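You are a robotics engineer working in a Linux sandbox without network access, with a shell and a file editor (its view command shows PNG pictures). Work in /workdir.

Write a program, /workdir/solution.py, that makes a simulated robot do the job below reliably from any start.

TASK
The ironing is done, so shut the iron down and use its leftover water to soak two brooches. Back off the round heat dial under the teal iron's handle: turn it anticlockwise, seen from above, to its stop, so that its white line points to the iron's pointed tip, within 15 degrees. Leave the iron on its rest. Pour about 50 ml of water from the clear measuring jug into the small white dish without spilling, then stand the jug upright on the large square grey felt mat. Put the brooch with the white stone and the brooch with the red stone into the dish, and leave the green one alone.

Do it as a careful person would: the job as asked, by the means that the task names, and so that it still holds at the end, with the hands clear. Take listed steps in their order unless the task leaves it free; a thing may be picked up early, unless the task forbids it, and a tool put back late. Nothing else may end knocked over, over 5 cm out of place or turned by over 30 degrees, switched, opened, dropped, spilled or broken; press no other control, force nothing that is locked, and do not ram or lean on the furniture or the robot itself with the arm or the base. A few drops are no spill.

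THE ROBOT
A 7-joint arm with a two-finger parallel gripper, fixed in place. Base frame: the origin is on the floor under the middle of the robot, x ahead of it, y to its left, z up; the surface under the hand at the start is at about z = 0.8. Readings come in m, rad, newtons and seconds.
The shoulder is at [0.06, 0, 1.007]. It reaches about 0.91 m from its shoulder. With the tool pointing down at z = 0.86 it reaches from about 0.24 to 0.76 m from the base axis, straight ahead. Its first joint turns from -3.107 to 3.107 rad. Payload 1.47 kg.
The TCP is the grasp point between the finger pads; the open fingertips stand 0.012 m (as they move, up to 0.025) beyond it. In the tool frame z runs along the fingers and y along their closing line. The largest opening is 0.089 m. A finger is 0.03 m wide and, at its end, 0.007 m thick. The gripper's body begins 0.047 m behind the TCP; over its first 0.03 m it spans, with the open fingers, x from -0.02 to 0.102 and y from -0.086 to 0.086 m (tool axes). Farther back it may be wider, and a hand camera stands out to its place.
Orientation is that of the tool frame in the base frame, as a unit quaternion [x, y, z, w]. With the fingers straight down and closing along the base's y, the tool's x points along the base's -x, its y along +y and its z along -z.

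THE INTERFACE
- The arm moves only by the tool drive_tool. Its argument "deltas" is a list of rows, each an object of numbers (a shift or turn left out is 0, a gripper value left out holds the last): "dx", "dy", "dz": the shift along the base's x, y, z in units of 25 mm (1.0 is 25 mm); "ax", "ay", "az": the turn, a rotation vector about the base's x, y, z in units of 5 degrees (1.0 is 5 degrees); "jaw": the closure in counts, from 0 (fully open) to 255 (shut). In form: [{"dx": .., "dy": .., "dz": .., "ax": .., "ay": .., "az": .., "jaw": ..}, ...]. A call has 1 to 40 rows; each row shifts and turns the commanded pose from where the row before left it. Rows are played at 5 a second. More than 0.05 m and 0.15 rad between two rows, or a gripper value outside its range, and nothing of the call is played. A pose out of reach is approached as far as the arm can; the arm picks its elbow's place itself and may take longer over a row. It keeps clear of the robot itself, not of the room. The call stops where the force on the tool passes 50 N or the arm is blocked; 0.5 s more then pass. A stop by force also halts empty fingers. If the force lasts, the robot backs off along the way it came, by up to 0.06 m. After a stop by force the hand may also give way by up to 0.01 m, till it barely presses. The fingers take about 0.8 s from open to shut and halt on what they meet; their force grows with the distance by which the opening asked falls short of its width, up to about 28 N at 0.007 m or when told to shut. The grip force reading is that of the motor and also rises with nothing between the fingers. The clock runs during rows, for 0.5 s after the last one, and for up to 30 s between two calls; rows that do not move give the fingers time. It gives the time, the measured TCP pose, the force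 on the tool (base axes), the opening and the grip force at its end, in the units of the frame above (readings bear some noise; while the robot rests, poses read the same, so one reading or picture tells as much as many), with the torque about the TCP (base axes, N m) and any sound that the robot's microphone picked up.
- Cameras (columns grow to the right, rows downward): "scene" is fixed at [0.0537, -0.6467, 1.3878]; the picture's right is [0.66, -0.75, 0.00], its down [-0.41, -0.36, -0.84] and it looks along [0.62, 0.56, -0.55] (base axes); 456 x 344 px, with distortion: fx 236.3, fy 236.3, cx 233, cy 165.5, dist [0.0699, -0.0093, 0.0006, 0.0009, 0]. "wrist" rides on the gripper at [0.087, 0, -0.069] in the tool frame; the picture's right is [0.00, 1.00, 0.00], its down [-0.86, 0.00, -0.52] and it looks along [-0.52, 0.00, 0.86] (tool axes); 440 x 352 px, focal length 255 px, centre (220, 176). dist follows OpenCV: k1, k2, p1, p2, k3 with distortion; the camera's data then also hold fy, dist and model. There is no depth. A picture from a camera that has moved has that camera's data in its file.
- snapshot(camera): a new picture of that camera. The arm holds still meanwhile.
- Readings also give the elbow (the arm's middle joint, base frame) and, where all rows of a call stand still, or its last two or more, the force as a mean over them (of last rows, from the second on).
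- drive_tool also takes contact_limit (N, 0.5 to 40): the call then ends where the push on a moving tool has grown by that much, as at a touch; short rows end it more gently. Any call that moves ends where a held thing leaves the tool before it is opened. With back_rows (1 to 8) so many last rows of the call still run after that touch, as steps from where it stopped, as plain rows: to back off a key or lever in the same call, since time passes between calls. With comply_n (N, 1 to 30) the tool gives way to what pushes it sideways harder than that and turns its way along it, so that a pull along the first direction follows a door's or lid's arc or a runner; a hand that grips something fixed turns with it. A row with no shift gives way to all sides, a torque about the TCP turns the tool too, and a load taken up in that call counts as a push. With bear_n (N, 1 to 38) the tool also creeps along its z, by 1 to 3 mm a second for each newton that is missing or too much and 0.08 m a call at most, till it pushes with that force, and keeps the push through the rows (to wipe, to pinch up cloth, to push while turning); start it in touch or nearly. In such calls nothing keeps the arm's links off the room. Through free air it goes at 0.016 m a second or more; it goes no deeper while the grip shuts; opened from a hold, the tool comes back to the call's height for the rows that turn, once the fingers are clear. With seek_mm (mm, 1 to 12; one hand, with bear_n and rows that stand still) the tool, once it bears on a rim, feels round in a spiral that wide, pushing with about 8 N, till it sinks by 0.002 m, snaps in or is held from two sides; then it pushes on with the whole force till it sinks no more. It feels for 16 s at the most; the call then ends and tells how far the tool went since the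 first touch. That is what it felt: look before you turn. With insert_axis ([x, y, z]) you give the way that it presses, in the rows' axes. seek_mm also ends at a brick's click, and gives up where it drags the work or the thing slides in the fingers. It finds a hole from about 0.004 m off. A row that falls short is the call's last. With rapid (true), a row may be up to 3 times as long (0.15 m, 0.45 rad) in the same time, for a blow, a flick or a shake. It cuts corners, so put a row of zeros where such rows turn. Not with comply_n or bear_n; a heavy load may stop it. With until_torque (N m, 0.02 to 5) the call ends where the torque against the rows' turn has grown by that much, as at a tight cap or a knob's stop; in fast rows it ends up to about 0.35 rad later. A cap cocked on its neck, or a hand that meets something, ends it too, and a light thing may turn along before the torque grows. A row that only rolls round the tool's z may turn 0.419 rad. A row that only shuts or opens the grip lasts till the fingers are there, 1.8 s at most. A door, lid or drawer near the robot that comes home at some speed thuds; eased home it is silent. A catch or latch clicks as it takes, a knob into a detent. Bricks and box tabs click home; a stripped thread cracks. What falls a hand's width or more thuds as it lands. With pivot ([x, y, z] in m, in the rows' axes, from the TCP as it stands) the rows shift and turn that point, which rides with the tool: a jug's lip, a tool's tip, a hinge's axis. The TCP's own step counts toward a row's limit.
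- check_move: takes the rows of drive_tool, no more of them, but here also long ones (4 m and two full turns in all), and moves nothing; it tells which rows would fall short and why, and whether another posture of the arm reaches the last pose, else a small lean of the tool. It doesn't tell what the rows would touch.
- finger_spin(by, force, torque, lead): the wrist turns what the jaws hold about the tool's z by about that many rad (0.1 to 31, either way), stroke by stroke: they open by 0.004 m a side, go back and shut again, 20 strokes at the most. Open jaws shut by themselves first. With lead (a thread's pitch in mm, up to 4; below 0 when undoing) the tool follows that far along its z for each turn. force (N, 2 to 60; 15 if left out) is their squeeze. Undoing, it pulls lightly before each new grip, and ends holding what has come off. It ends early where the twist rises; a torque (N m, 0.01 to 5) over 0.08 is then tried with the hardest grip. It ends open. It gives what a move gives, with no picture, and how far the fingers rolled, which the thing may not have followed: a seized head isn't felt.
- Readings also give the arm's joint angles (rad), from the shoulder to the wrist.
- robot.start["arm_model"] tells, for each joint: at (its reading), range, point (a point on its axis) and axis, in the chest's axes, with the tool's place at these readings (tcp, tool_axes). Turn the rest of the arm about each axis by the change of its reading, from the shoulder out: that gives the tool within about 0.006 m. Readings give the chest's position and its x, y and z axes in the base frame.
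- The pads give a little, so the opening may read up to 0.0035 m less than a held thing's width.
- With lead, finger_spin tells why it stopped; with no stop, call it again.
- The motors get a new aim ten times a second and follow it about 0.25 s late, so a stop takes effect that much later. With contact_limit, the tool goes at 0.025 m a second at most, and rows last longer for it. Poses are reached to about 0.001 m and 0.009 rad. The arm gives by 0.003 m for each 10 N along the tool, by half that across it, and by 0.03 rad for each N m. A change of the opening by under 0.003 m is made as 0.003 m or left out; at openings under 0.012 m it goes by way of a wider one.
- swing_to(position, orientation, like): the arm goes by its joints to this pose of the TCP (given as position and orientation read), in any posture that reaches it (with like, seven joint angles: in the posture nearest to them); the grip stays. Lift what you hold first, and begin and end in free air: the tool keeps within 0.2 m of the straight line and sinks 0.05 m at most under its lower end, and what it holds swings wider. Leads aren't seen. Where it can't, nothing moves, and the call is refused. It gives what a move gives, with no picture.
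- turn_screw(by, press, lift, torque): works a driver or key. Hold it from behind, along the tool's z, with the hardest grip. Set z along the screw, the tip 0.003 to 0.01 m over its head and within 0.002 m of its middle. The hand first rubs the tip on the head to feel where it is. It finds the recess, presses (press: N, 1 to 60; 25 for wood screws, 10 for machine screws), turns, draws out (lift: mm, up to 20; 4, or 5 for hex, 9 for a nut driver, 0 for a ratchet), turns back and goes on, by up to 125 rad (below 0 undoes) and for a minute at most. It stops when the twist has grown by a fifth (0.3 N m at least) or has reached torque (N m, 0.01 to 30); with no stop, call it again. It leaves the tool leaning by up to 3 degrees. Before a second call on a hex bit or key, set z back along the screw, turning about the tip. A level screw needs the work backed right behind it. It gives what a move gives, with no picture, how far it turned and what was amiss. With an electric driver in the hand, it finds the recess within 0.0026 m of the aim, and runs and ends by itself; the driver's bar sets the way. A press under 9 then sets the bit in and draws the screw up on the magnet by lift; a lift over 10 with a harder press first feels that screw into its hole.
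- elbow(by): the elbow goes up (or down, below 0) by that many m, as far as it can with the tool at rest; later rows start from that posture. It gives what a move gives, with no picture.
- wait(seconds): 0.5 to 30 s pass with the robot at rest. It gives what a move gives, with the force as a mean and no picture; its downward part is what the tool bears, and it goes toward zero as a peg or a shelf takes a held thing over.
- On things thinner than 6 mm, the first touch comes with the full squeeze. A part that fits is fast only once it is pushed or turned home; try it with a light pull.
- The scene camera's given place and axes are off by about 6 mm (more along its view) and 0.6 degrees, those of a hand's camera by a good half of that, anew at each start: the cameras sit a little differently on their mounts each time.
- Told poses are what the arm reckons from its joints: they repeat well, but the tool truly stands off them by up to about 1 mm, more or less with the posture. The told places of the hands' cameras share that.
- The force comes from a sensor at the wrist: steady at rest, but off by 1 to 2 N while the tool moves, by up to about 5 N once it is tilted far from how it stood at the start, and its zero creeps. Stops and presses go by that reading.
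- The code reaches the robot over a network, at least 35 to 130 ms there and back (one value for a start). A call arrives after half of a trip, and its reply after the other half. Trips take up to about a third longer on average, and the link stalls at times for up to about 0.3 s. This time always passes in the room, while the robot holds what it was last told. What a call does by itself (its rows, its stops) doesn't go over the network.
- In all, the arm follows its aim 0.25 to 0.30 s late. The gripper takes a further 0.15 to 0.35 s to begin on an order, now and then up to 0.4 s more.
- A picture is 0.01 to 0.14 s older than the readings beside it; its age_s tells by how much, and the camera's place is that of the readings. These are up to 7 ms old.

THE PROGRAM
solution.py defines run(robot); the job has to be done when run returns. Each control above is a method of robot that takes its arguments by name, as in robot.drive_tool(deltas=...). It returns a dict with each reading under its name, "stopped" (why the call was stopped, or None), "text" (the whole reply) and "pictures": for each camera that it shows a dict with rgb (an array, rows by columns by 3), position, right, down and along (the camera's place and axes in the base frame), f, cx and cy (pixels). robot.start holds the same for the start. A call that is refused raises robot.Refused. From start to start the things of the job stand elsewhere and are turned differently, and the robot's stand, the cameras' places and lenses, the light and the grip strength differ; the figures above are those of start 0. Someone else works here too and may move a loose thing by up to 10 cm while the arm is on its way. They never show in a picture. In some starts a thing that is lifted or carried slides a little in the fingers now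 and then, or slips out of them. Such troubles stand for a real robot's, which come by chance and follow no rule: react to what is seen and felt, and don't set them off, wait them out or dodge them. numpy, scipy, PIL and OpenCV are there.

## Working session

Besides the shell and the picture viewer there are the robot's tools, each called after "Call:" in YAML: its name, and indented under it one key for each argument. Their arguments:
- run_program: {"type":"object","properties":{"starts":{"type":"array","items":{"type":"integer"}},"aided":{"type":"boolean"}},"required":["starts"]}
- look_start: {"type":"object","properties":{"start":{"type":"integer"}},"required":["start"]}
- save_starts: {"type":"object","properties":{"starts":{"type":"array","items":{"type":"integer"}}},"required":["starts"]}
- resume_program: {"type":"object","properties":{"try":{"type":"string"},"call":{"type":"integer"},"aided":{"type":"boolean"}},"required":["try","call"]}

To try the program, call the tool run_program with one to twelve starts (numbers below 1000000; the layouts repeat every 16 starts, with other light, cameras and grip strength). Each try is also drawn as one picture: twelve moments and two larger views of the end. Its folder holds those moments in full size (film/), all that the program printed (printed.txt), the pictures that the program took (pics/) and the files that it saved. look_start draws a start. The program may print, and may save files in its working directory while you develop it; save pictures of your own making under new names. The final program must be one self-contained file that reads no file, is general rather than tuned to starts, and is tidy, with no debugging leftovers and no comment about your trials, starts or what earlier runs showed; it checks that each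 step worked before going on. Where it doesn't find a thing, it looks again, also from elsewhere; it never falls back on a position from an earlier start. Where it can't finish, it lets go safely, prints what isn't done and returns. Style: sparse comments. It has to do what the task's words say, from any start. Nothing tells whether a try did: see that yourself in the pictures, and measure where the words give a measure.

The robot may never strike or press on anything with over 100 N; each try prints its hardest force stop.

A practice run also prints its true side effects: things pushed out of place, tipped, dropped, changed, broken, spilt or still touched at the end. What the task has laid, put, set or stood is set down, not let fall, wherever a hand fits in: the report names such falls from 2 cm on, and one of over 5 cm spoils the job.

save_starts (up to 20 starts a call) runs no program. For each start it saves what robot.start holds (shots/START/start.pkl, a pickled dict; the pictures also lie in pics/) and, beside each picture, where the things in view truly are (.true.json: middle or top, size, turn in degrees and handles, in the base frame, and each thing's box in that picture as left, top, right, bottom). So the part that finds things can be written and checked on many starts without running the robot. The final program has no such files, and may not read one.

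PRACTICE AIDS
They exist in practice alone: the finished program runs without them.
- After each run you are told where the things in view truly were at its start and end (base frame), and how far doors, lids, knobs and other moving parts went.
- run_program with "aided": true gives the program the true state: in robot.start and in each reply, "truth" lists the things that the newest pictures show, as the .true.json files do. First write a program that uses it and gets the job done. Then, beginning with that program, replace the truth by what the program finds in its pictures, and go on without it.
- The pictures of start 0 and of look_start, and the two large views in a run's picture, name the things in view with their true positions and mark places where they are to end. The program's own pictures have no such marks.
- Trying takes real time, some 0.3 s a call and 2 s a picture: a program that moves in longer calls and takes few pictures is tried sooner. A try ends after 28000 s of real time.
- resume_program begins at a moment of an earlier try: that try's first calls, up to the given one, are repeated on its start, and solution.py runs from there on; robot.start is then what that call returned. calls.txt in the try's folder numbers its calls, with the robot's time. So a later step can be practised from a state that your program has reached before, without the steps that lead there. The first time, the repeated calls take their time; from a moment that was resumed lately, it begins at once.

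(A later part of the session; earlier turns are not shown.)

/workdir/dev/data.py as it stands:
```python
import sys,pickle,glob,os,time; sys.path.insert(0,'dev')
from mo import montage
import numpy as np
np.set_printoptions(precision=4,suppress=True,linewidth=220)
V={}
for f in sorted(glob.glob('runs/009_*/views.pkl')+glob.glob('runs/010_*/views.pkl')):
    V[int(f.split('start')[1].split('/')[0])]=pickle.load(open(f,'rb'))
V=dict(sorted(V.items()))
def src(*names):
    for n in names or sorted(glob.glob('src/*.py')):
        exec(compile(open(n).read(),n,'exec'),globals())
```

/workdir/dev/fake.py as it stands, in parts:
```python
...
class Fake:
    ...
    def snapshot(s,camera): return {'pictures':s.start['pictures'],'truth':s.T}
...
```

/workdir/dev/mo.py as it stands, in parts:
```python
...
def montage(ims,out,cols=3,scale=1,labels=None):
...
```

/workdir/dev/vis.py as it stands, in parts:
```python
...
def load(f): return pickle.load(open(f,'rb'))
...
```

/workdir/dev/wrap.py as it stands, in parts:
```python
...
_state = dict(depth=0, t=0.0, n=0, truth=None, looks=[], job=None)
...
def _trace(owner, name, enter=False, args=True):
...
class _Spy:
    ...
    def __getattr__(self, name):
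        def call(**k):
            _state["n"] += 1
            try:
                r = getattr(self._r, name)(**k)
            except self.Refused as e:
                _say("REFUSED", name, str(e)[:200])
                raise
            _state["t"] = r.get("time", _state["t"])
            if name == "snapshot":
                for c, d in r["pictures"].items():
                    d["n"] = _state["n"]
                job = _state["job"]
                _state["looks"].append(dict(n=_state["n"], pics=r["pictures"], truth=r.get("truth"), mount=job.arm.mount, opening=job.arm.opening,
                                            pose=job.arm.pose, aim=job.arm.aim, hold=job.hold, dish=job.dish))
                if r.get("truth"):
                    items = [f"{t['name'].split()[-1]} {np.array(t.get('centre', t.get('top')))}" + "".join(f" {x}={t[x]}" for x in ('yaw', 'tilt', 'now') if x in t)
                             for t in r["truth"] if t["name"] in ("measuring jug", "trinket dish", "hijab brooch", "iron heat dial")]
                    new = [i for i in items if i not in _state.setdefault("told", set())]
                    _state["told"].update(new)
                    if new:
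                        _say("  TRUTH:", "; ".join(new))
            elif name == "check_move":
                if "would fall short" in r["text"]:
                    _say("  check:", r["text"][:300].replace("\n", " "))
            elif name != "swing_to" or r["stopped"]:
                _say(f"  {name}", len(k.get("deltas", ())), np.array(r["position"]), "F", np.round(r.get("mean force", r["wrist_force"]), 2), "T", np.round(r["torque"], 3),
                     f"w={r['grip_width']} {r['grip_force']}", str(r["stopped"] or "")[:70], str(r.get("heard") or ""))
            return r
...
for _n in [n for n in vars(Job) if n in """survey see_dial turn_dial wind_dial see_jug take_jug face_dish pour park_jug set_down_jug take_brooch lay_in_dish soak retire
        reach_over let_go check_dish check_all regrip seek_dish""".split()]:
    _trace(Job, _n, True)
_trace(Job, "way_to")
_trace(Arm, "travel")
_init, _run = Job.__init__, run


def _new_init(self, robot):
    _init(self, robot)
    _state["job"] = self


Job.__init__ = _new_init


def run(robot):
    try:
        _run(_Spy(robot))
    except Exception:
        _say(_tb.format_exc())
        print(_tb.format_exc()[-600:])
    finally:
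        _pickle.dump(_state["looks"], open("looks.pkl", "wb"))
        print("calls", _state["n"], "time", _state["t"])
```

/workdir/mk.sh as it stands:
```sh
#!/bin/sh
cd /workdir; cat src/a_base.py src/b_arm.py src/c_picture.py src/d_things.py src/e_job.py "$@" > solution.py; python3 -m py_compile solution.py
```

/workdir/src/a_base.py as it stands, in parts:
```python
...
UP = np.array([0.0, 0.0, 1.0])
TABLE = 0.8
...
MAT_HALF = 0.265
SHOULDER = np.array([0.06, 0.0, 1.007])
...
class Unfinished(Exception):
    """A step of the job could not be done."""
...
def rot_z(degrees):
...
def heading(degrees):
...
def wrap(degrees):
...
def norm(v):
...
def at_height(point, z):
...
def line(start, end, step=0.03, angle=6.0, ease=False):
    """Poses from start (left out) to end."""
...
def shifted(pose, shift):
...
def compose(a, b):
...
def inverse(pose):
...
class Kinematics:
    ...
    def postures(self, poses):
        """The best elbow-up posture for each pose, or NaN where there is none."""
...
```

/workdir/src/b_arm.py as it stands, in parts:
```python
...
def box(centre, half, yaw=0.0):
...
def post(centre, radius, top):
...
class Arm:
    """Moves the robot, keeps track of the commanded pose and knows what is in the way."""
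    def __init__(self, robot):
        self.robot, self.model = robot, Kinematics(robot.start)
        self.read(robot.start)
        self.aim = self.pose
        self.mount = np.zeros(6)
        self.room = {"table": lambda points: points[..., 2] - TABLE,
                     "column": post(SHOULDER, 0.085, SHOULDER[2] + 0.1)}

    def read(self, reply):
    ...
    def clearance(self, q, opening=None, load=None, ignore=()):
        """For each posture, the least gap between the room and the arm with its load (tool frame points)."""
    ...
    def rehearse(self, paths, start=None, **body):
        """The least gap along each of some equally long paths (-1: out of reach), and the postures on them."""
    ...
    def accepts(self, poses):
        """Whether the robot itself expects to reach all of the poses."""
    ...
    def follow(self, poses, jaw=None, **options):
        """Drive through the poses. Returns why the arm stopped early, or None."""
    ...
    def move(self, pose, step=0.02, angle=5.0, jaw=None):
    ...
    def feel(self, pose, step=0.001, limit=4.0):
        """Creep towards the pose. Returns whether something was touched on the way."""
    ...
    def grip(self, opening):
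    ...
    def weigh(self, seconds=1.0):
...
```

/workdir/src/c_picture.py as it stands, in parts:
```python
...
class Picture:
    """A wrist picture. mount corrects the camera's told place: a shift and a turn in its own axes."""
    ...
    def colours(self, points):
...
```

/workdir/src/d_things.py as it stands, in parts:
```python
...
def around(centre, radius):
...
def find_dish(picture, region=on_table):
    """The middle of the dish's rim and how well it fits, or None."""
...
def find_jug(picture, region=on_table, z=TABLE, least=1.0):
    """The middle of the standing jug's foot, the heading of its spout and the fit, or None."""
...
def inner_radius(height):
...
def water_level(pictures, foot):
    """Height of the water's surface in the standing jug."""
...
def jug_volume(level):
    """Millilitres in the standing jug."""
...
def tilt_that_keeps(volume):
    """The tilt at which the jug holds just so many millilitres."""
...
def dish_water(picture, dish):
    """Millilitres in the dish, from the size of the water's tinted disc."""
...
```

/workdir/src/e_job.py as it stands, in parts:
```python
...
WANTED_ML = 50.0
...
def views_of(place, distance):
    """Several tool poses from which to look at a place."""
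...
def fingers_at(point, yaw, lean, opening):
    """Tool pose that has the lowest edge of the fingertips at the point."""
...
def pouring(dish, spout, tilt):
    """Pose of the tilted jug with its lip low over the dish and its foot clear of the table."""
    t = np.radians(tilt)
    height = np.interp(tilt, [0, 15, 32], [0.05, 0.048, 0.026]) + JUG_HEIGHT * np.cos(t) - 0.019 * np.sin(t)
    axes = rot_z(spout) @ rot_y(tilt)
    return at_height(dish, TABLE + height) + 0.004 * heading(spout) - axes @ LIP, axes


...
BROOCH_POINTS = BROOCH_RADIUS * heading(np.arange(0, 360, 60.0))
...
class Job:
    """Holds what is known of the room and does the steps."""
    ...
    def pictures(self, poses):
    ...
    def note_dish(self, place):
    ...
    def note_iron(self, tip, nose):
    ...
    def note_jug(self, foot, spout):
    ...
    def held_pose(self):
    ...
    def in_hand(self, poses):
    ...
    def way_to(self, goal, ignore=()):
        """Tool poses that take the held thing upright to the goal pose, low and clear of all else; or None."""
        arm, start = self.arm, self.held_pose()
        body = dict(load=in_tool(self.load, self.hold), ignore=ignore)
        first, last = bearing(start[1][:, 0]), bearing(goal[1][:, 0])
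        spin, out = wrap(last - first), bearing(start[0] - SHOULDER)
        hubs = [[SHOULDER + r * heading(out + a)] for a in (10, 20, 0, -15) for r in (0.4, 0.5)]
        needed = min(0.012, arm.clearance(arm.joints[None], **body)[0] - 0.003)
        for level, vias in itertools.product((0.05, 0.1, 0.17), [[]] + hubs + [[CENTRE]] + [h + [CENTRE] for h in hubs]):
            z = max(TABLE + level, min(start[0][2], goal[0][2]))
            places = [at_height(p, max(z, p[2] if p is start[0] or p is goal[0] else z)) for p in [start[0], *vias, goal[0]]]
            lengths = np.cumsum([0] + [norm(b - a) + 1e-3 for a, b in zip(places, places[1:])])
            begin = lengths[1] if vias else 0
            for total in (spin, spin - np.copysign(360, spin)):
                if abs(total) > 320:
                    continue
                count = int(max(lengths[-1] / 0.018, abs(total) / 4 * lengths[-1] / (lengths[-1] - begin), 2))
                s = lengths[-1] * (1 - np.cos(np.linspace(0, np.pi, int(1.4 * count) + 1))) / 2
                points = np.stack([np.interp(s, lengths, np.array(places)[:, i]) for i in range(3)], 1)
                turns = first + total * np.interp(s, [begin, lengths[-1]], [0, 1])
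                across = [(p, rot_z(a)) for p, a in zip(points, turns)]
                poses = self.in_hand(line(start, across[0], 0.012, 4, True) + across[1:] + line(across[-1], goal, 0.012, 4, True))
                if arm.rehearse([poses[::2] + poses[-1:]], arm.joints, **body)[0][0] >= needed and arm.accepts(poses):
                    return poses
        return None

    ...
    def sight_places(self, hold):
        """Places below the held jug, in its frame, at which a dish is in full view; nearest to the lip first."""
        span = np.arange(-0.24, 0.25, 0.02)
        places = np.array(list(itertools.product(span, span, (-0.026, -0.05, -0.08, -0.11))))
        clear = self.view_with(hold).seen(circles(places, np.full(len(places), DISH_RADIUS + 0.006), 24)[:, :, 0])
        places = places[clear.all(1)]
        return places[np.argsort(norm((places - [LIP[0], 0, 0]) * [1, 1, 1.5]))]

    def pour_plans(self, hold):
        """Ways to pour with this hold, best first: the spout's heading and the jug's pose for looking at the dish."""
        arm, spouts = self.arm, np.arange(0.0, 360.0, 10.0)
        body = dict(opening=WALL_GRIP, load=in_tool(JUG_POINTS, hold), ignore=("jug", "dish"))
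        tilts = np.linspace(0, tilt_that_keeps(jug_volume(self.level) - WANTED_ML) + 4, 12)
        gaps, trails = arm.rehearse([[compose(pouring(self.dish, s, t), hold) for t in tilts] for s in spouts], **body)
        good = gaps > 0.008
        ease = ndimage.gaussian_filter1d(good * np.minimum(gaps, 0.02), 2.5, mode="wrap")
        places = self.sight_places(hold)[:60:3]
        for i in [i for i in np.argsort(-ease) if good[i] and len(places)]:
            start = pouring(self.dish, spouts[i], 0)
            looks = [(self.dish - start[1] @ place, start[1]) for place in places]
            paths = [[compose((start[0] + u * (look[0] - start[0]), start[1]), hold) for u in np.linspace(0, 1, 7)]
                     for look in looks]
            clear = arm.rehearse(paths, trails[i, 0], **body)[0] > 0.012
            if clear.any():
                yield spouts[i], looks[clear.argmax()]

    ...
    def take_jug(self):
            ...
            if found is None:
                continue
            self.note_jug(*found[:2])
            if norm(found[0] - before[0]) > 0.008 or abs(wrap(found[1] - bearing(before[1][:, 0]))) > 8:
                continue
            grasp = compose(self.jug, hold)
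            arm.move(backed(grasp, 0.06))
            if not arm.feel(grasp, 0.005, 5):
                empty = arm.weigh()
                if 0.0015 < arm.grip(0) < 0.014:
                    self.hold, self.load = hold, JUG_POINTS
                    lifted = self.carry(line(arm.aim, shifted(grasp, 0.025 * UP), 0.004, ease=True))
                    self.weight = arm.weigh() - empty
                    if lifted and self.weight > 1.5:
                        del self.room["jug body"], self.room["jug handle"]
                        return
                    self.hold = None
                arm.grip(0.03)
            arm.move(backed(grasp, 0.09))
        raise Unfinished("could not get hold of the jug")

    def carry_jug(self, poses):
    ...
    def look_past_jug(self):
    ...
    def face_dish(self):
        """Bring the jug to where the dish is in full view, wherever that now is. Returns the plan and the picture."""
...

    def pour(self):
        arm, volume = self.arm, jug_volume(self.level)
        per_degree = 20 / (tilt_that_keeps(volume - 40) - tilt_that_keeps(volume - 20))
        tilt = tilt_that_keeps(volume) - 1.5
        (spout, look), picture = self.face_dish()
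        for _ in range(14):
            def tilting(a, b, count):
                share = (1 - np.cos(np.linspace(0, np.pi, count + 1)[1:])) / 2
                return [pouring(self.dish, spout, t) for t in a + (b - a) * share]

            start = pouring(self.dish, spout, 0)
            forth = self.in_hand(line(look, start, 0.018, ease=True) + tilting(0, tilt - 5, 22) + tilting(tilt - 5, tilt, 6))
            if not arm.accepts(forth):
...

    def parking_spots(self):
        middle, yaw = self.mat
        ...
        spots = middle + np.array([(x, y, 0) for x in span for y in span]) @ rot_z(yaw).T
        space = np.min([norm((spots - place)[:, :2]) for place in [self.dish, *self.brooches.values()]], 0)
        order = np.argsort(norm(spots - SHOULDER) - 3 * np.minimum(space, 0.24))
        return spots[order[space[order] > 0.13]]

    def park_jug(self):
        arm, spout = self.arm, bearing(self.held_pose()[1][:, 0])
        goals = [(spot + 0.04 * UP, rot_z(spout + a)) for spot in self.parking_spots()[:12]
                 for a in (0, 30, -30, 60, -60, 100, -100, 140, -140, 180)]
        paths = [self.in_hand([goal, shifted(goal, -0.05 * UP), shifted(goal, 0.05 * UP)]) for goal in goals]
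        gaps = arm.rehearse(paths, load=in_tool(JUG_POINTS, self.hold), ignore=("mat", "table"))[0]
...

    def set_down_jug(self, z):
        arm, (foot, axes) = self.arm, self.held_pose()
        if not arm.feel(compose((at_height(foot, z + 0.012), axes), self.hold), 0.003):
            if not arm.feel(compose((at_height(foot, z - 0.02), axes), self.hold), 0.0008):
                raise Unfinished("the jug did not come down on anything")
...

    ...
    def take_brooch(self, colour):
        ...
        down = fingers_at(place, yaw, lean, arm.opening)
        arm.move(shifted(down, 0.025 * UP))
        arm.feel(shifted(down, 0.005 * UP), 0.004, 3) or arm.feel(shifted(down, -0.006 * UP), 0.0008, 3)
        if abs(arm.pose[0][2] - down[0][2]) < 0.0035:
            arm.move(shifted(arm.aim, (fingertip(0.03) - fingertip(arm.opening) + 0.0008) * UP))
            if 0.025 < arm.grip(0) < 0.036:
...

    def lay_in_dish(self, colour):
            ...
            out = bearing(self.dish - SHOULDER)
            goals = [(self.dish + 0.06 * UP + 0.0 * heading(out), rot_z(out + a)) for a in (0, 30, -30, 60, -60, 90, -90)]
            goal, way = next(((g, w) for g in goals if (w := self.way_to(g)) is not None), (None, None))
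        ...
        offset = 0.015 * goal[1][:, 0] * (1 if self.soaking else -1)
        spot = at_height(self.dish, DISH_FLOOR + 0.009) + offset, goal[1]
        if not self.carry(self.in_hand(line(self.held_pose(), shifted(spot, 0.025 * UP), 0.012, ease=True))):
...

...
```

```bash
cd /workdir; cat > dev/p1.py <<'E'


def run(robot):
    import pickle, types
    L = {l['n']: l for l in pickle.load(open('/workdir/runs/012_start0/looks.pkl', 'rb'))}[62]
    now = robot.start
    robot.start = pickle.load(open('/workdir/shots/0/start.pkl', 'rb'))
    job = Job(robot); arm = job.arm
    arm.aim, arm.mount, job.hold, job.dish, arm.opening = L['aim'], L['mount'], L['hold'], np.array([0.2693, -0.1264, 0.824]), 0.006
    look, spout = job.held_pose(), 260
    out = []
    def P(ts, ahead): return [shifted(pouring(job.dish, spout, t), (ahead - 0.004) * heading(spout)) for t in ts]
    def cos(a, b, n): return list(a + (b - a) * (1 - np.cos(np.linspace(0, np.pi, n + 1)[1:])) / 2)
    for ahead, ts in PLAN:
        start = P([0], ahead)[0]
        arm.follow(job.in_hand(line(look, start, 0.018, ease=True) + P(cos(0, 50, 20), ahead)))
        t0 = arm.reply['time']
        for part in ts:
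            arm.follow(job.in_hand(P(part, ahead)))
            print(round(arm.reply['time'] - t0, 1), arm.reply.get('mean force'), end='; ')
        arm.follow(job.in_hand(P(cos(ts[-1][-1], 0, 18), ahead) + line(start, look, 0.018, ease=True)))
        p = job.look_past_jug(); out.append(p.data['rgb'])
        print(dish_water(p, job.dish))
    pickle.dump(out, open('out.pkl', 'wb'))
E
echo "PLAN=[(0.004,[[52,55,58,59,59,59,59,59,59,57,52,48]])]" > dev/plan.py; ./mk.sh dev/p1.py dev/plan.py
```

```text
(no output)
```

Call:
resume_program:
  try: "012_start0"
  call: 62

```text
start 0: the program ran to its end; ended at 163 s after 4 calls; force stops 0; side effects: jug is still touched; picture: runs/013_start0/film.png
truly, at the start (base frame, m): iron heat dial middle [0.665, 0.24, 0.885], turned to 170.0 degrees (shut 0.0, open 270.0); measuring jug middle [0.613, 0.455, 0.872], turned -93.0 degrees; trinket dish middle [0.268, -0.125, 0.812], turned 97.0 degrees; pressing mat top [0.743, -0.16, 0.811], turned -90.0 degrees; hijab brooch middle [0.713, 0.04, 0.817], turned -90.0 degrees; hijab brooch middle [0.543, 0.06, 0.817], turned -90.0 degrees; iron middle [0.65, 0.24, 0.882], turned 0.0 degrees; iron rest middle [0.65, 0.24, 0.803], turned -90.0 degrees
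truly, at the end (base frame, m): iron heat dial middle [0.662, 0.24, 0.885], turned to 0.3 degrees (shut 0.0, open 270.0); measuring jug middle [0.167, -0.15, 0.921], turned 83.0 degrees; trinket dish middle [0.268, -0.125, 0.812], turned 97.0 degrees; pressing mat top [0.743, -0.16, 0.811], turned -90.0 degrees; hijab brooch middle [0.713, 0.04, 0.817], turned -90.0 degrees; hijab brooch middle [0.543, 0.06, 0.817], turned -90.0 degrees; middle table drawer middle [0.388, -0.375, 0.676], slid to 0.0 (shut 0.0, open 0.3)
truly, parts that move: iron heat dial turns from 0 (shut) to 270 (open) degrees: 170 at the start, 0.3 to 170.1 on the way, 0.3 at the end; water spray trigger turns from 0 (shut) to 20 (open) degrees: -0 at the start, -0 to -0 on the way, -0 at the end; left table drawer slides from 0 (shut) to 300 (open) mm: 0 at the start, 0 to 0 on the way, 0 at the end; middle table drawer slides from 0 (shut) to 300 (open) mm: 0 at the start, 0 to 0 on the way, 0 at the end
3.0 None; 49.93116468110437
```

```bash
cd /workdir; ls runs | tail -2; echo "PLAN=[(0.004,[[52,54,55,55.5,56,56.3,56.3]+[56.3]*30+[54,50]])]" > dev/plan.py; ./mk.sh dev/p1.py dev/plan.py
```

```text
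012_start0
013_start0
```

Call:
resume_program:
  try: "012_start0"
  call: 62

```text
start 0: the program ran to its end; ended at 168 s after 4 calls; force stops 0; side effects: jug is still touched; picture: runs/014_start0/film.png
truly, at the start (base frame, m): iron heat dial middle [0.665, 0.24, 0.885], turned to 170.0 degrees (shut 0.0, open 270.0); measuring jug middle [0.613, 0.455, 0.872], turned -93.0 degrees; trinket dish middle [0.268, -0.125, 0.812], turned 97.0 degrees; pressing mat top [0.743, -0.16, 0.811], turned -90.0 degrees; hijab brooch middle [0.713, 0.04, 0.817], turned -90.0 degrees; hijab brooch middle [0.543, 0.06, 0.817], turned -90.0 degrees; iron middle [0.65, 0.24, 0.882], turned 0.0 degrees; iron rest middle [0.65, 0.24, 0.803], turned -90.0 degrees
truly, at the end (base frame, m): iron heat dial middle [0.662, 0.24, 0.885], turned to 0.3 degrees (shut 0.0, open 270.0); measuring jug middle [0.167, -0.15, 0.921], turned 83.0 degrees; trinket dish middle [0.268, -0.125, 0.812], turned 97.0 degrees; pressing mat top [0.743, -0.16, 0.811], turned -90.0 degrees; hijab brooch middle [0.713, 0.04, 0.817], turned -90.0 degrees; hijab brooch middle [0.543, 0.06, 0.817], turned -90.0 degrees; middle table drawer middle [0.388, -0.375, 0.676], slid to 0.0 (shut 0.0, open 0.3)
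truly, parts that move: iron heat dial turns from 0 (shut) to 270 (open) degrees: 170 at the start, 0.3 to 170 on the way, 0.3 at the end; middle table drawer slides from 0 (shut) to 300 (open) mm: 0 at the start, 0 to 0 on the way, 0 at the end; left table drawer slides from 0 (shut) to 300 (open) mm: 0 at the start, 0 to 0 on the way, 0 at the end
8.4 None; 40.7747468007925
```

```bash
cd /workdir; ls runs | tail -2
```

```text
013_start0
014_start0
```

```bash
cd /workdir; ls -la --time-style=full-iso runs/014_start0 runs/014_start0/pics | head -30; python3 - <<'E'
import sys,pickle; sys.path.insert(0,'dev')
from mo import montage
ims=[pickle.load(open(f'runs/{r}_start0/out.pkl','rb'))[0][:220,:280] for r in('013','014')]
montage(ims,'out/a.png',2,3)
E
```

```text
runs/014_start0:
total 1404
drwxr-xr-x  4 agent agent   4096 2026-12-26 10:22:24.025968503 +0000 .
drwxr-xr-x 30 agent agent   4096 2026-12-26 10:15:27.889955637 +0000 ..
-rw-r--r--  1 agent agent   1333 1970-01-01 00:00:00.000000000 +0000 calls.txt
drwxr-xr-x  2 agent agent   4096 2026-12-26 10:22:24.017968503 +0000 film
-rw-r--r--  1 agent agent 878178 1970-01-01 00:00:00.000000000 +0000 film.png
-rw-r--r--  1 agent agent 464809 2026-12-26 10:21:41.196971600 +0000 out.pkl
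drwxr-xr-x  2 agent agent   4096 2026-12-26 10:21:41.158532022 +0000 pics
-rw-r--r--  1 agent agent     27 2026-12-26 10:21:41.193967179 +0000 printed.txt
-rw-r--r--  1 agent agent  61871 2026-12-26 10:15:27.894413998 +0000 solution.py

runs/014_start0/pics:
total 392
drwxr-xr-x 2 agent agent   4096 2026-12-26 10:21:41.158532022 +0000 .
drwxr-xr-x 4 agent agent   4096 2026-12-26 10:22:24.025968503 +0000 ..
-rw-r--r-- 1 agent agent    199 1970-01-01 00:00:00.000000000 +0000 086_wrist.json
-rw-r--r-- 1 agent agent 191994 1970-01-01 00:00:00.000000000 +0000 086_wrist.png
-rw-r--r-- 1 agent agent    201 1970-01-01 00:00:00.000000000 +0000 091_wrist.json
-rw-r--r-- 1 agent agent 189288 1970-01-01 00:00:00.000000000 +0000 091_wrist.png
```

View /workdir/out/a.png

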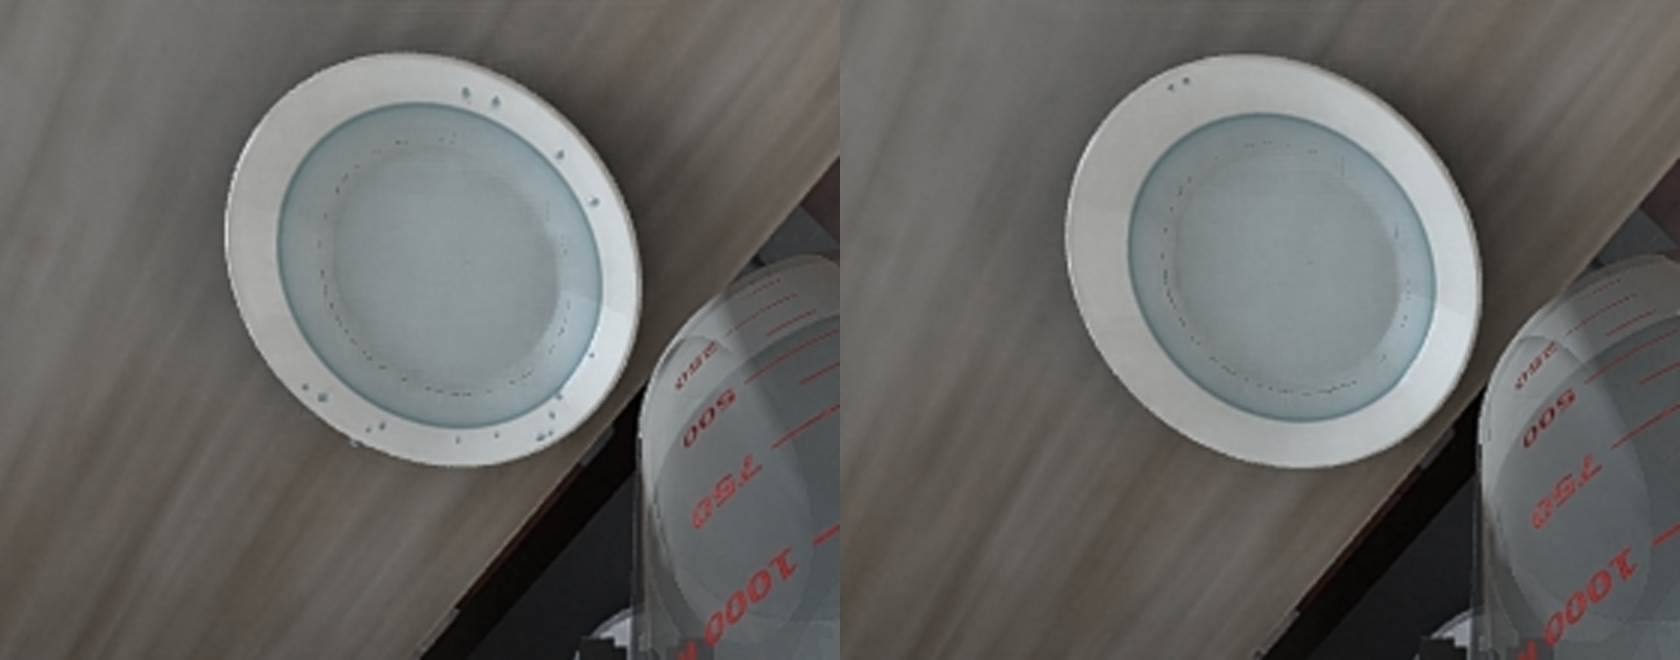

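```bash
cd /workdir; cat > dev/sim.py <<'E'
exec(open('dev/data.py').read()); src()
class Refused(Exception): pass
class Fake:
    Refused=Refused
    def __init__(s,n): s.start=pickle.load(open(f'shots/{n}/start.pkl','rb'))
    def check_move(s,deltas): return {'text':''}
E
cat > dev/w1.py <<'E'
exec(open('dev/sim.py').read())
j=Job(Fake(0)); a=j.arm
j.note_dish(np.array([0.269,-0.124,0.824])); j.note_iron(np.array([0.519,0.2388,0.818]),-179.3); j.note_jug(np.array([0.6026,-0.1297,0.812]),263.1)
j.mat=np.array([0.747,-0.158,0.812]),0; j.room['mat']=box(at_height(j.mat[0],TABLE),[MAT_HALF,MAT_HALF,0.012],0)
place=np.array([0.5204,-0.0116,0.812]); a.opening=0.031
a.aim=fingers_at(place+0.002*UP,28.5,0,0.031); j.hold,j.load=compose(inverse((place,rot_z(28.5))),a.aim),BROOCH_POINTS
a.aim=shifted(a.aim,0.03*UP); a.joints=a.model.postures([a.aim])[0]
print(a.joints,a.model.limits.T)
for yaw in(-31,-1,29):
    g=compose((j.dish+0.06*UP,rot_z(yaw)),j.hold); q=a.model.postures([g]); print(q,[ (n,a.clearance(q,ignore=tuple(set(j.room)-{n}))[0].round(3)) for n in j.room])
    gaps,tr=a.rehearse([line(a.aim,g,0.02)],a.joints); print(gaps,tr[0][::2],a.clearance(tr[0]))
E
python3 dev/w1.py
```

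```text
[-0.0248  0.1016 -0.      2.2227  0.0001  0.8171 -0.5223] [[-2.9043 -1.8746 -2.9043  0.0976 -2.9043 -1.5081 -2.9043]
 [ 2.9043  1.9095  2.9043  3.0091  2.9043  2.9567  2.9043]]
[[-0.5345 -0.7913  0.      2.8526  0.0002  1.0802  0.0064]] [('table', np.float64(0.086)), ('column', np.float64(0.01)), ('dish', np.float64(0.062)), ('iron rest', np.float64(0.349)), ('iron nose', np.float64(0.358)), ('iron body', np.float64(0.382)), ('iron handle', np.float64(0.408)), ('jug body', np.float64(0.169)), ('jug handle', np.float64(0.25)), ('mat', np.float64(0.198))]
[0.0104] [[-0.0317  0.0431 -0.0123  2.2857  0.0008  0.8127 -0.4678]
 [-0.0525 -0.0761 -0.0344  2.4037 -0.0035  0.8138 -0.3593]
 [-0.0849 -0.1993 -0.0529  2.5116 -0.0141  0.8289 -0.2538]
 [-0.1304 -0.3273 -0.0684  2.6091 -0.0289  0.8592 -0.1545]
 [-0.1895 -0.4603 -0.0831  2.6953 -0.0468  0.9057 -0.065 ]
 [-0.2622 -0.5967 -0.0997  2.7688 -0.0678  0.9681  0.0122]
 [-0.3486 -0.7322 -0.121   2.8278 -0.0933  1.0441  0.075 ]] [0.0256 0.0226 0.0289 0.0363 0.034  0.0363 0.043  0.0433 0.0368 0.0325 0.0287 0.0205 0.0144 0.0104]
[[-0.5347 -0.7914  0.0003  2.8526  0.0004  1.0802 -0.5173]] [('table', np.float64(0.086)), ('column', np.float64(0.01)), ('dish', np.float64(0.062)), ('iron rest', np.float64(0.351)), ('iron nose', np.float64(0.357)), ('iron body', np.float64(0.367)), ('iron handle', np.float64(0.391)), ('jug body', np.float64(0.154)), ('jug handle', np.float64(0.224)), ('mat', np.float64(0.19))]
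[0.0104] [[-0.0336  0.0431 -0.0103  2.2857  0.0007  0.8127 -0.5051]
 [-0.055  -0.0761 -0.032   2.4037 -0.0032  0.8138 -0.4717]
 [-0.0832 -0.1993 -0.0545  2.5116 -0.0145  0.8289 -0.4404]
 [-0.1207 -0.3276 -0.078   2.6091 -0.033   0.8593 -0.4131]
 [-0.1692 -0.4612 -0.1032  2.6952 -0.0581  0.9061 -0.3923]
 [-0.23   -0.5987 -0.1316  2.7685 -0.0896  0.9695 -0.381 ]
 [-0.3037 -0.7363 -0.1649  2.8271 -0.1275  1.0474 -0.3818]] [0.025  0.029  0.0359 0.0477 0.0494 0.0523 0.0517 0.0433 0.0368 0.0324 0.0288 0.0206 0.0145 0.0104]
[[-0.5335 -0.7915 -0.0008  2.8527 -0.0005  1.0803 -1.0401]] [('table', np.float64(0.086)), ('column', np.float64(0.01)), ('dish', np.float64(0.062)), ('iron rest', np.float64(0.321)), ('iron nose', np.float64(0.323)), ('iron body', np.float64(0.339)), ('iron handle', np.float64(0.361)), ('jug body', np.float64(0.171)), ('jug handle', np.float64(0.229)), ('mat', np.float64(0.197))]
[0.0105] [[-0.0356  0.0431 -0.0084  2.2857  0.0006  0.8127 -0.5424]
 [-0.0574 -0.0761 -0.0295  2.4037 -0.003   0.8138 -0.5841]
 [-0.0816 -0.1993 -0.0561  2.5117 -0.015   0.8289 -0.627 ]
 [-0.111  -0.3278 -0.0876  2.6091 -0.0371  0.8594 -0.6716]
 [-0.1489 -0.4622 -0.1233  2.6951 -0.0696  0.9067 -0.7196]
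 [-0.1978 -0.6013 -0.1634  2.7681 -0.1116  0.9714 -0.7742]
 [-0.2588 -0.7417 -0.2087  2.8261 -0.1617  1.0518 -0.8386]] [0.0246 0.0331 0.041  0.0471 0.0579 0.0617 0.0517 0.0433 0.0368 0.0324 0.0289 0.0208 0.0146 0.0105]
```

```bash
cd /workdir; cat > dev/m1.py <<'E'
exec(open('dev/data.py').read()); src()
M=pickle.load(open('out/mount.pkl','rb'))
az=np.arange(0,360,0.4); zs=np.arange(0.15,0,-0.0004)
def unwrap(p,foot,ax):
    pts=(inner_radius(zs)[:,None,None]+0.003)*heading(az)+zs[:,None,None]*UP
    return p.colours(foot+pts@ax.T).astype(np.uint8)
ims=[]
L={l['n']:l for l in pickle.load(open('runs/012_start0/looks.pkl','rb'))}
P=lambda n: Picture(L[n]['pics']['wrist'],L[n]['mount'],L[n]['opening'])
print(L[62]['pose'],L[62]['pics']['wrist']['along'])
ims.append(unwrap(P(62),*compose(L[62]['pose'],inverse(L[62]['hold']))))
for n in (46,48,51):
    f=find_jug(P(n)); ims.append(unwrap(P(n),f[0],rot_z(f[1])))
for s,k in((1,'J1'),(2,'J2'),(3,'J1'),(8,'J2')):
    p=Picture(V[s][k]['pic'],M[s]); f=find_jug(p); ims.append(unwrap(p,f[0],rot_z(f[1])))
montage(ims,'out/a.png',2)
E
python3 dev/m1.py
```

```text
(array([ 0.206 , -0.1287,  0.9721]), array([[ 0.64  , -0.7674, -0.0386],
       [-0.7684, -0.6393, -0.0305],
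       [-0.0013,  0.0492, -0.9988]])) [-0.3654  0.3694 -0.8544]
```

View /workdir/out/a.png

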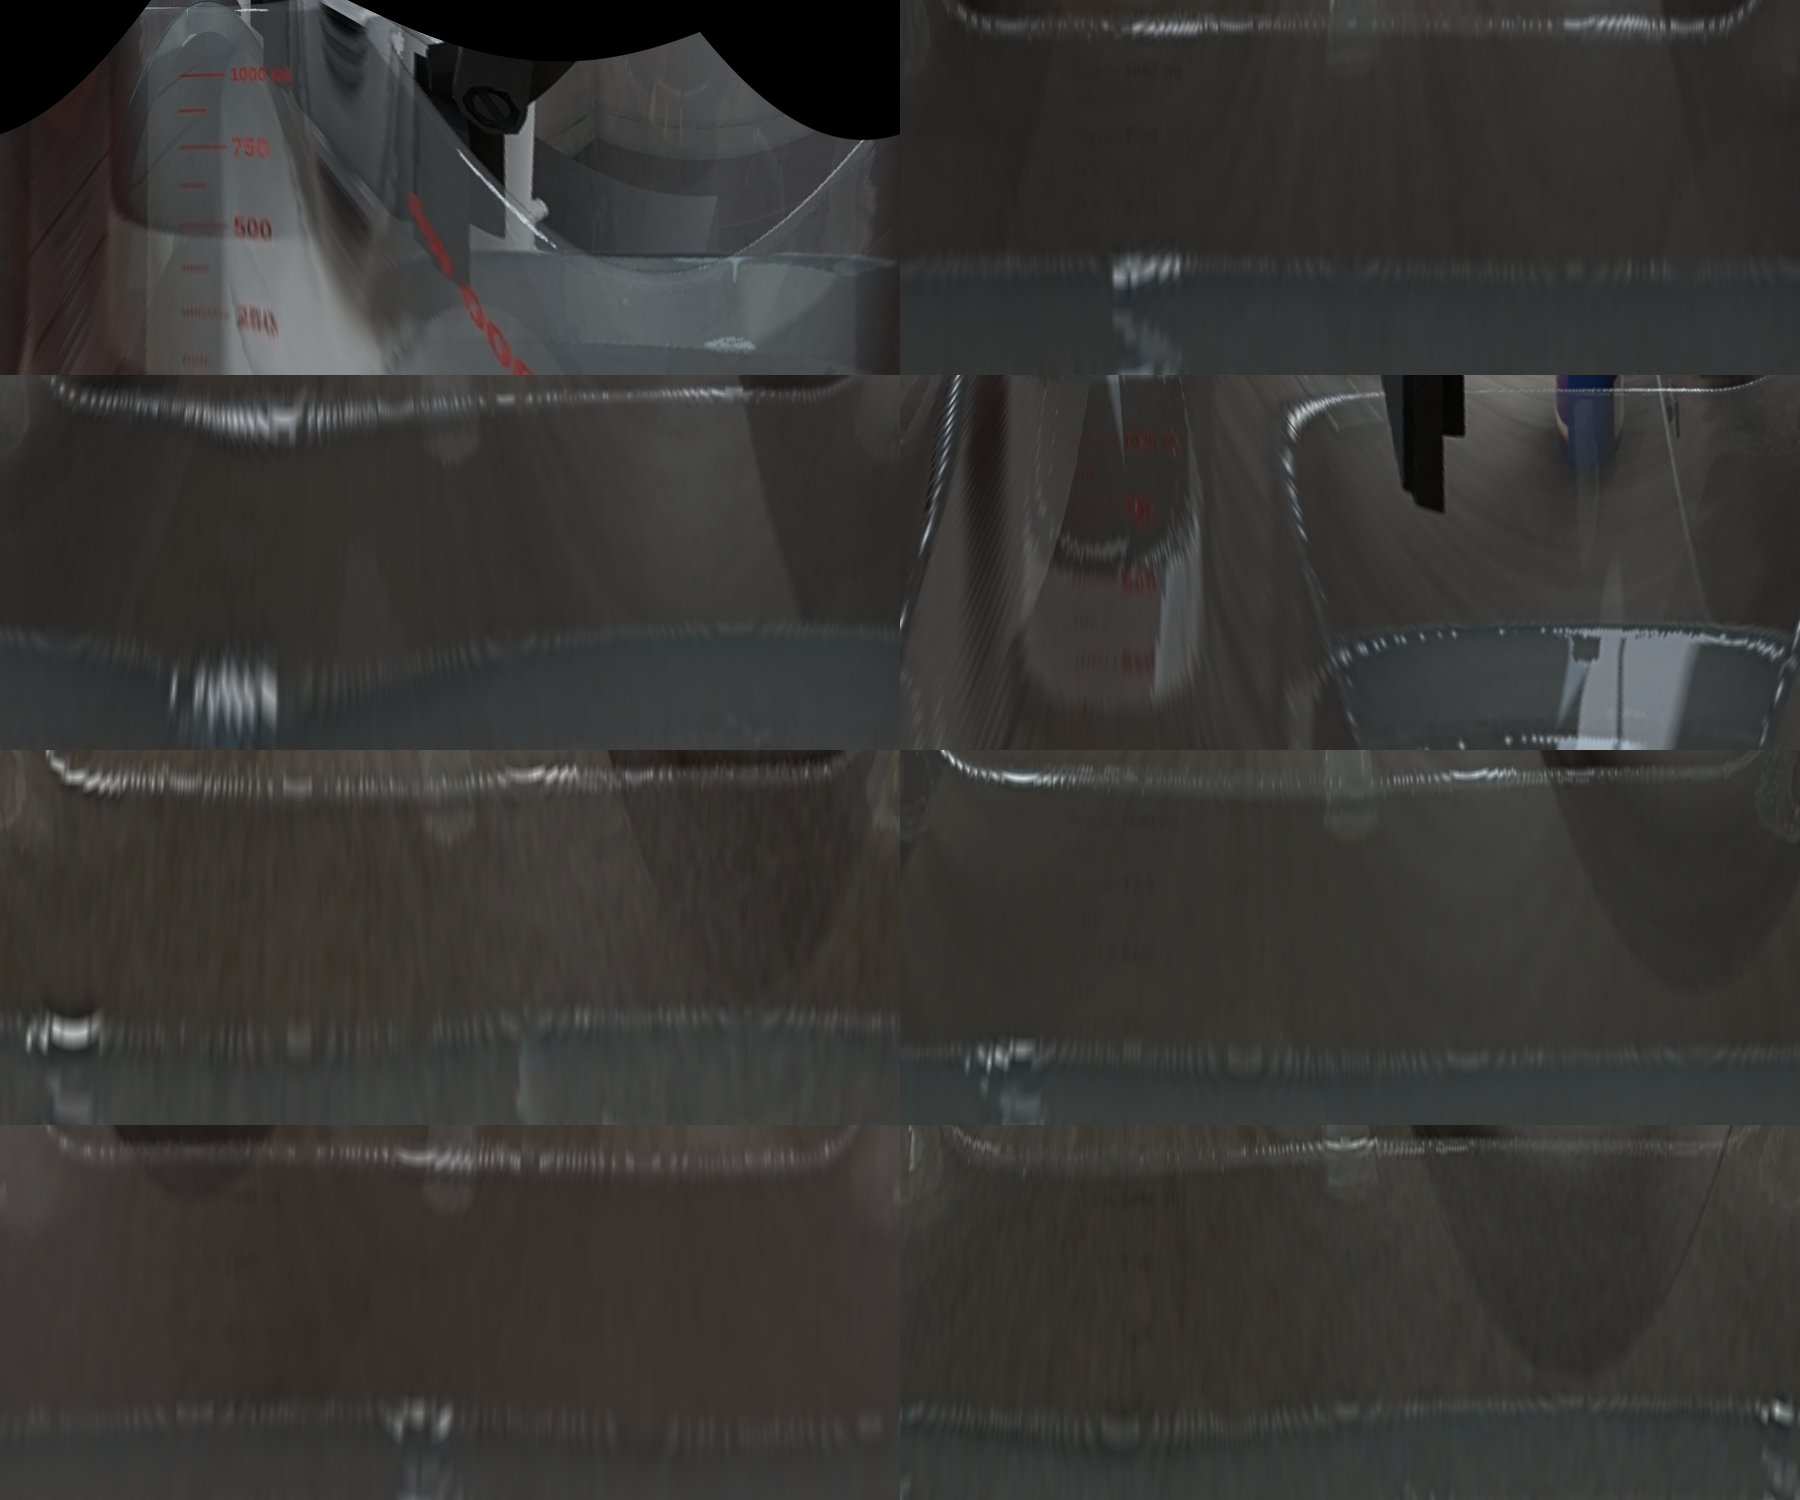

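```bash
cd /workdir; python3 - <<'E'
p='src/b_arm.py'; s=open(p).read()
s=s.replace('post(SHOULDER, 0.085, SHOULDER[2] + 0.1)','post(SHOULDER, 0.085, SHOULDER[2] + 0.06)')
open(p,'w').write(s)
p='src/e_job.py'; s=open(p).read()
s=s.replace("itertools.product((0.05, 0.1, 0.17),","itertools.product((0.04, 0.065, 0.11, 0.17),")
s=s.replace("height = np.interp(tilt, [0, 15, 32], [0.05, 0.048, 0.026])","height = np.interp(tilt, [0, 15, 32], [0.042, 0.044, 0.024])")
s=s.replace("places = np.array(list(itertools.product(span, span, (-0.026, -0.05, -0.08, -0.11))))","places = np.array(list(itertools.product(span, span, (-0.018, -0.04, -0.07, -0.11))))")
s=s.replace('''            clear = arm.rehearse(paths, trails[i, 0], **body)[0] > 0.012
''','''            clear = (arm.rehearse(paths, trails[i, 0], **body)[0] > 0.012) & [look[0][0] > 0.24 for look in looks]
''')
old=s[s.index("    def pour(self):"):s.index("    def parking_spots(self):")]
new='''    def jug_tilt(self):
        return np.degrees(np.arccos(compose(self.arm.pose, inverse(self.hold))[1][2, 2]))

    def tip(self, spout, look, tilt):
        """Tilt the jug over the dish, let the water run and come back."""
        arm = self.arm

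        def tilting(a, b, count):
            share = (1 - np.cos(np.linspace(0, np.pi, count + 1)[1:])) / 2
            return [pouring(self.dish, spout, t) for t in a + (b - a) * share]

        start, asked = pouring(self.dish, spout, 0), tilt - 5
        forth = line(look, start, 0.018, ease=True) + tilting(0, asked, 22)
        if not arm.accepts(self.in_hand(forth + tilting(asked, tilt + 1, 2))):
            raise Unfinished("the arm cannot tilt the jug here")
        self.carry_jug(self.in_hand(forth))
        arm.look()
        for _ in range(8):
            short = tilt - self.jug_tilt()
            if short < 0.2:
                break
            step = short - 0.7 if short > 1.5 else short
            self.carry_jug(self.in_hand(tilting(asked, asked + step, int(2 + 1.5 * step))))
            asked += step
        arm.weigh(2.5)
        reached = self.jug_tilt()
        self.carry_jug(self.in_hand(tilting(asked, 0, 20) + line(start, look, 0.018, ease=True)))
        return reached

    def pour(self):
        volume = jug_volume(self.level)
        tilt = tilt_that_keeps(volume - 20) - 0.5
        (spout, look), picture = self.face_dish()
        for _ in range(14):
            tilt = self.tip(spout, look, tilt)
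            picture = self.look_past_jug()
            found = find_dish(picture, around(self.dish, 0.16))
            if found is None or norm(found[0] - self.dish) > 0.008:
                (spout, look), picture = self.face_dish()
            else:
                self.note_dish(found[0])
            poured = dish_water(picture, self.dish)
            if poured > WANTED_ML - 6:
                return
            tilt += tilt_that_keeps(volume - WANTED_ML) - tilt_that_keeps(volume - poured) if poured > 5 else 1.3
        raise Unfinished("the dish did not fill")

'''
s=s.replace(old,new)
s=s.replace('''        space = np.min([norm((spots - place)[:, :2]) for place in [self.dish, *self.brooches.values()]], 0)
        order = np.argsort(norm(spots - SHOULDER) - 3 * np.minimum(space, 0.24))
        return spots[order[space[order] > 0.13]]''','''        space = np.min([norm((spots - place)[:, :2]) + (0.13 if name == "green" else 0)
                        for name, place in dict(self.brooches, dish=self.dish).items()], 0)
        order = np.argsort(norm(spots - SHOULDER) - 3 * np.minimum(space, 0.3))
        return spots[order]''')
s=s.replace("goals = [(spot + 0.04 * UP, rot_z(spout + a))","goals = [(spot + 0.028 * UP, rot_z(spout + a))")
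s=s.replace("shifted(goal, -0.05 * UP), shifted(goal, 0.05 * UP)","shifted(goal, -0.035 * UP), shifted(goal, 0.06 * UP)")
s=s.replace('''                empty = arm.weigh()
                if 0.0015 < arm.grip(0) < 0.014:
''','''                empty = arm.weigh()
                arm.look()
                if 0.0015 < arm.grip(0) < 0.014:
                    arm.look()
''')
s=s.replace('''                    self.weight = arm.weigh() - empty
''','''                    self.weight = arm.weigh() - empty
                    arm.look()
''')
s=s.replace('''        arm, (foot, axes) = self.arm, self.held_pose()
        if not''','''        arm, (foot, axes) = self.arm, self.held_pose()
        arm.look()
        if not''')
s=s.replace("goals = [(self.dish + 0.06 * UP + 0.0 * heading(out), rot_z(out + a))","goals = [(self.dish + 0.02 * UP, rot_z(out + a))")
s=s.replace("DISH_FLOOR + 0.009) + offset","DISH_FLOOR + 0.007) + offset")
s=s.replace('''        arm.move(shifted(down, 0.025 * UP))
        arm.feel(shifted(down, 0.005 * UP), 0.004, 3) or arm.feel(shifted(down, -0.006 * UP), 0.0008, 3)
''','''        arm.move(shifted(down, 0.025 * UP))
        if not arm.feel(shifted(down, 0.004 * UP), 0.004, 3):
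            arm.feel(shifted(down, -0.006 * UP), 0.0008, 3)
''')
open(p,'w').write(s)
p='dev/wrap.py'; s=open(p).read()
s=s.replace("reach_over let_go","reach_over tip let_go")
s=s.replace('_trace(Job, "way_to")','''_trace(Job, "way_to")
_trace(Job, "jug_tilt")
_weigh, _park, _pinch = Arm.weigh, Job.park_jug, pinch


def _weigh2(self, seconds=1.0):
    r = _weigh(self, seconds)
    if seconds > 2 and self.robot.aided:
        self.robot.snapshot(camera="scene")
        self.look()
    return r


def _park2(self):
    _park(self)
    if self.arm.robot.aided:
        foot = self.jug[0]
        pics = list(itertools.islice(self.pictures(views_of(foot + 0.11 * UP, 0.26)[1:]), 2))
        for p in pics:
            f = find_jug(p, around(foot, 0.05), foot[2], 0.5)
            if f:
                water_level([p], f[0])


Arm.weigh, Job.park_jug = _weigh2, _park2''')
s=s.replace('''            _state["t"] = r.get("time", _state["t"])''','''            _state["t"] = r.get("time", _state["t"])
            _state.setdefault("replies", []).append((name, k, r))''')
s=s.replace('''        _pickle.dump(_state["looks"], open("looks.pkl", "wb"))''','''        _pickle.dump(_state["looks"], open("looks.pkl", "wb"))
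        _pickle.dump((robot.start, _state.get("replies")), open("replies.pkl", "wb"))''')
s=s.replace('''            except self.Refused as e:
''','''            except self.Refused as e:
                _state.setdefault("replies", []).append((name, k, None))
''')
open(p,'w').write(s)
E
./mk.sh dev/wrap.py
```

```text
(no output)
```

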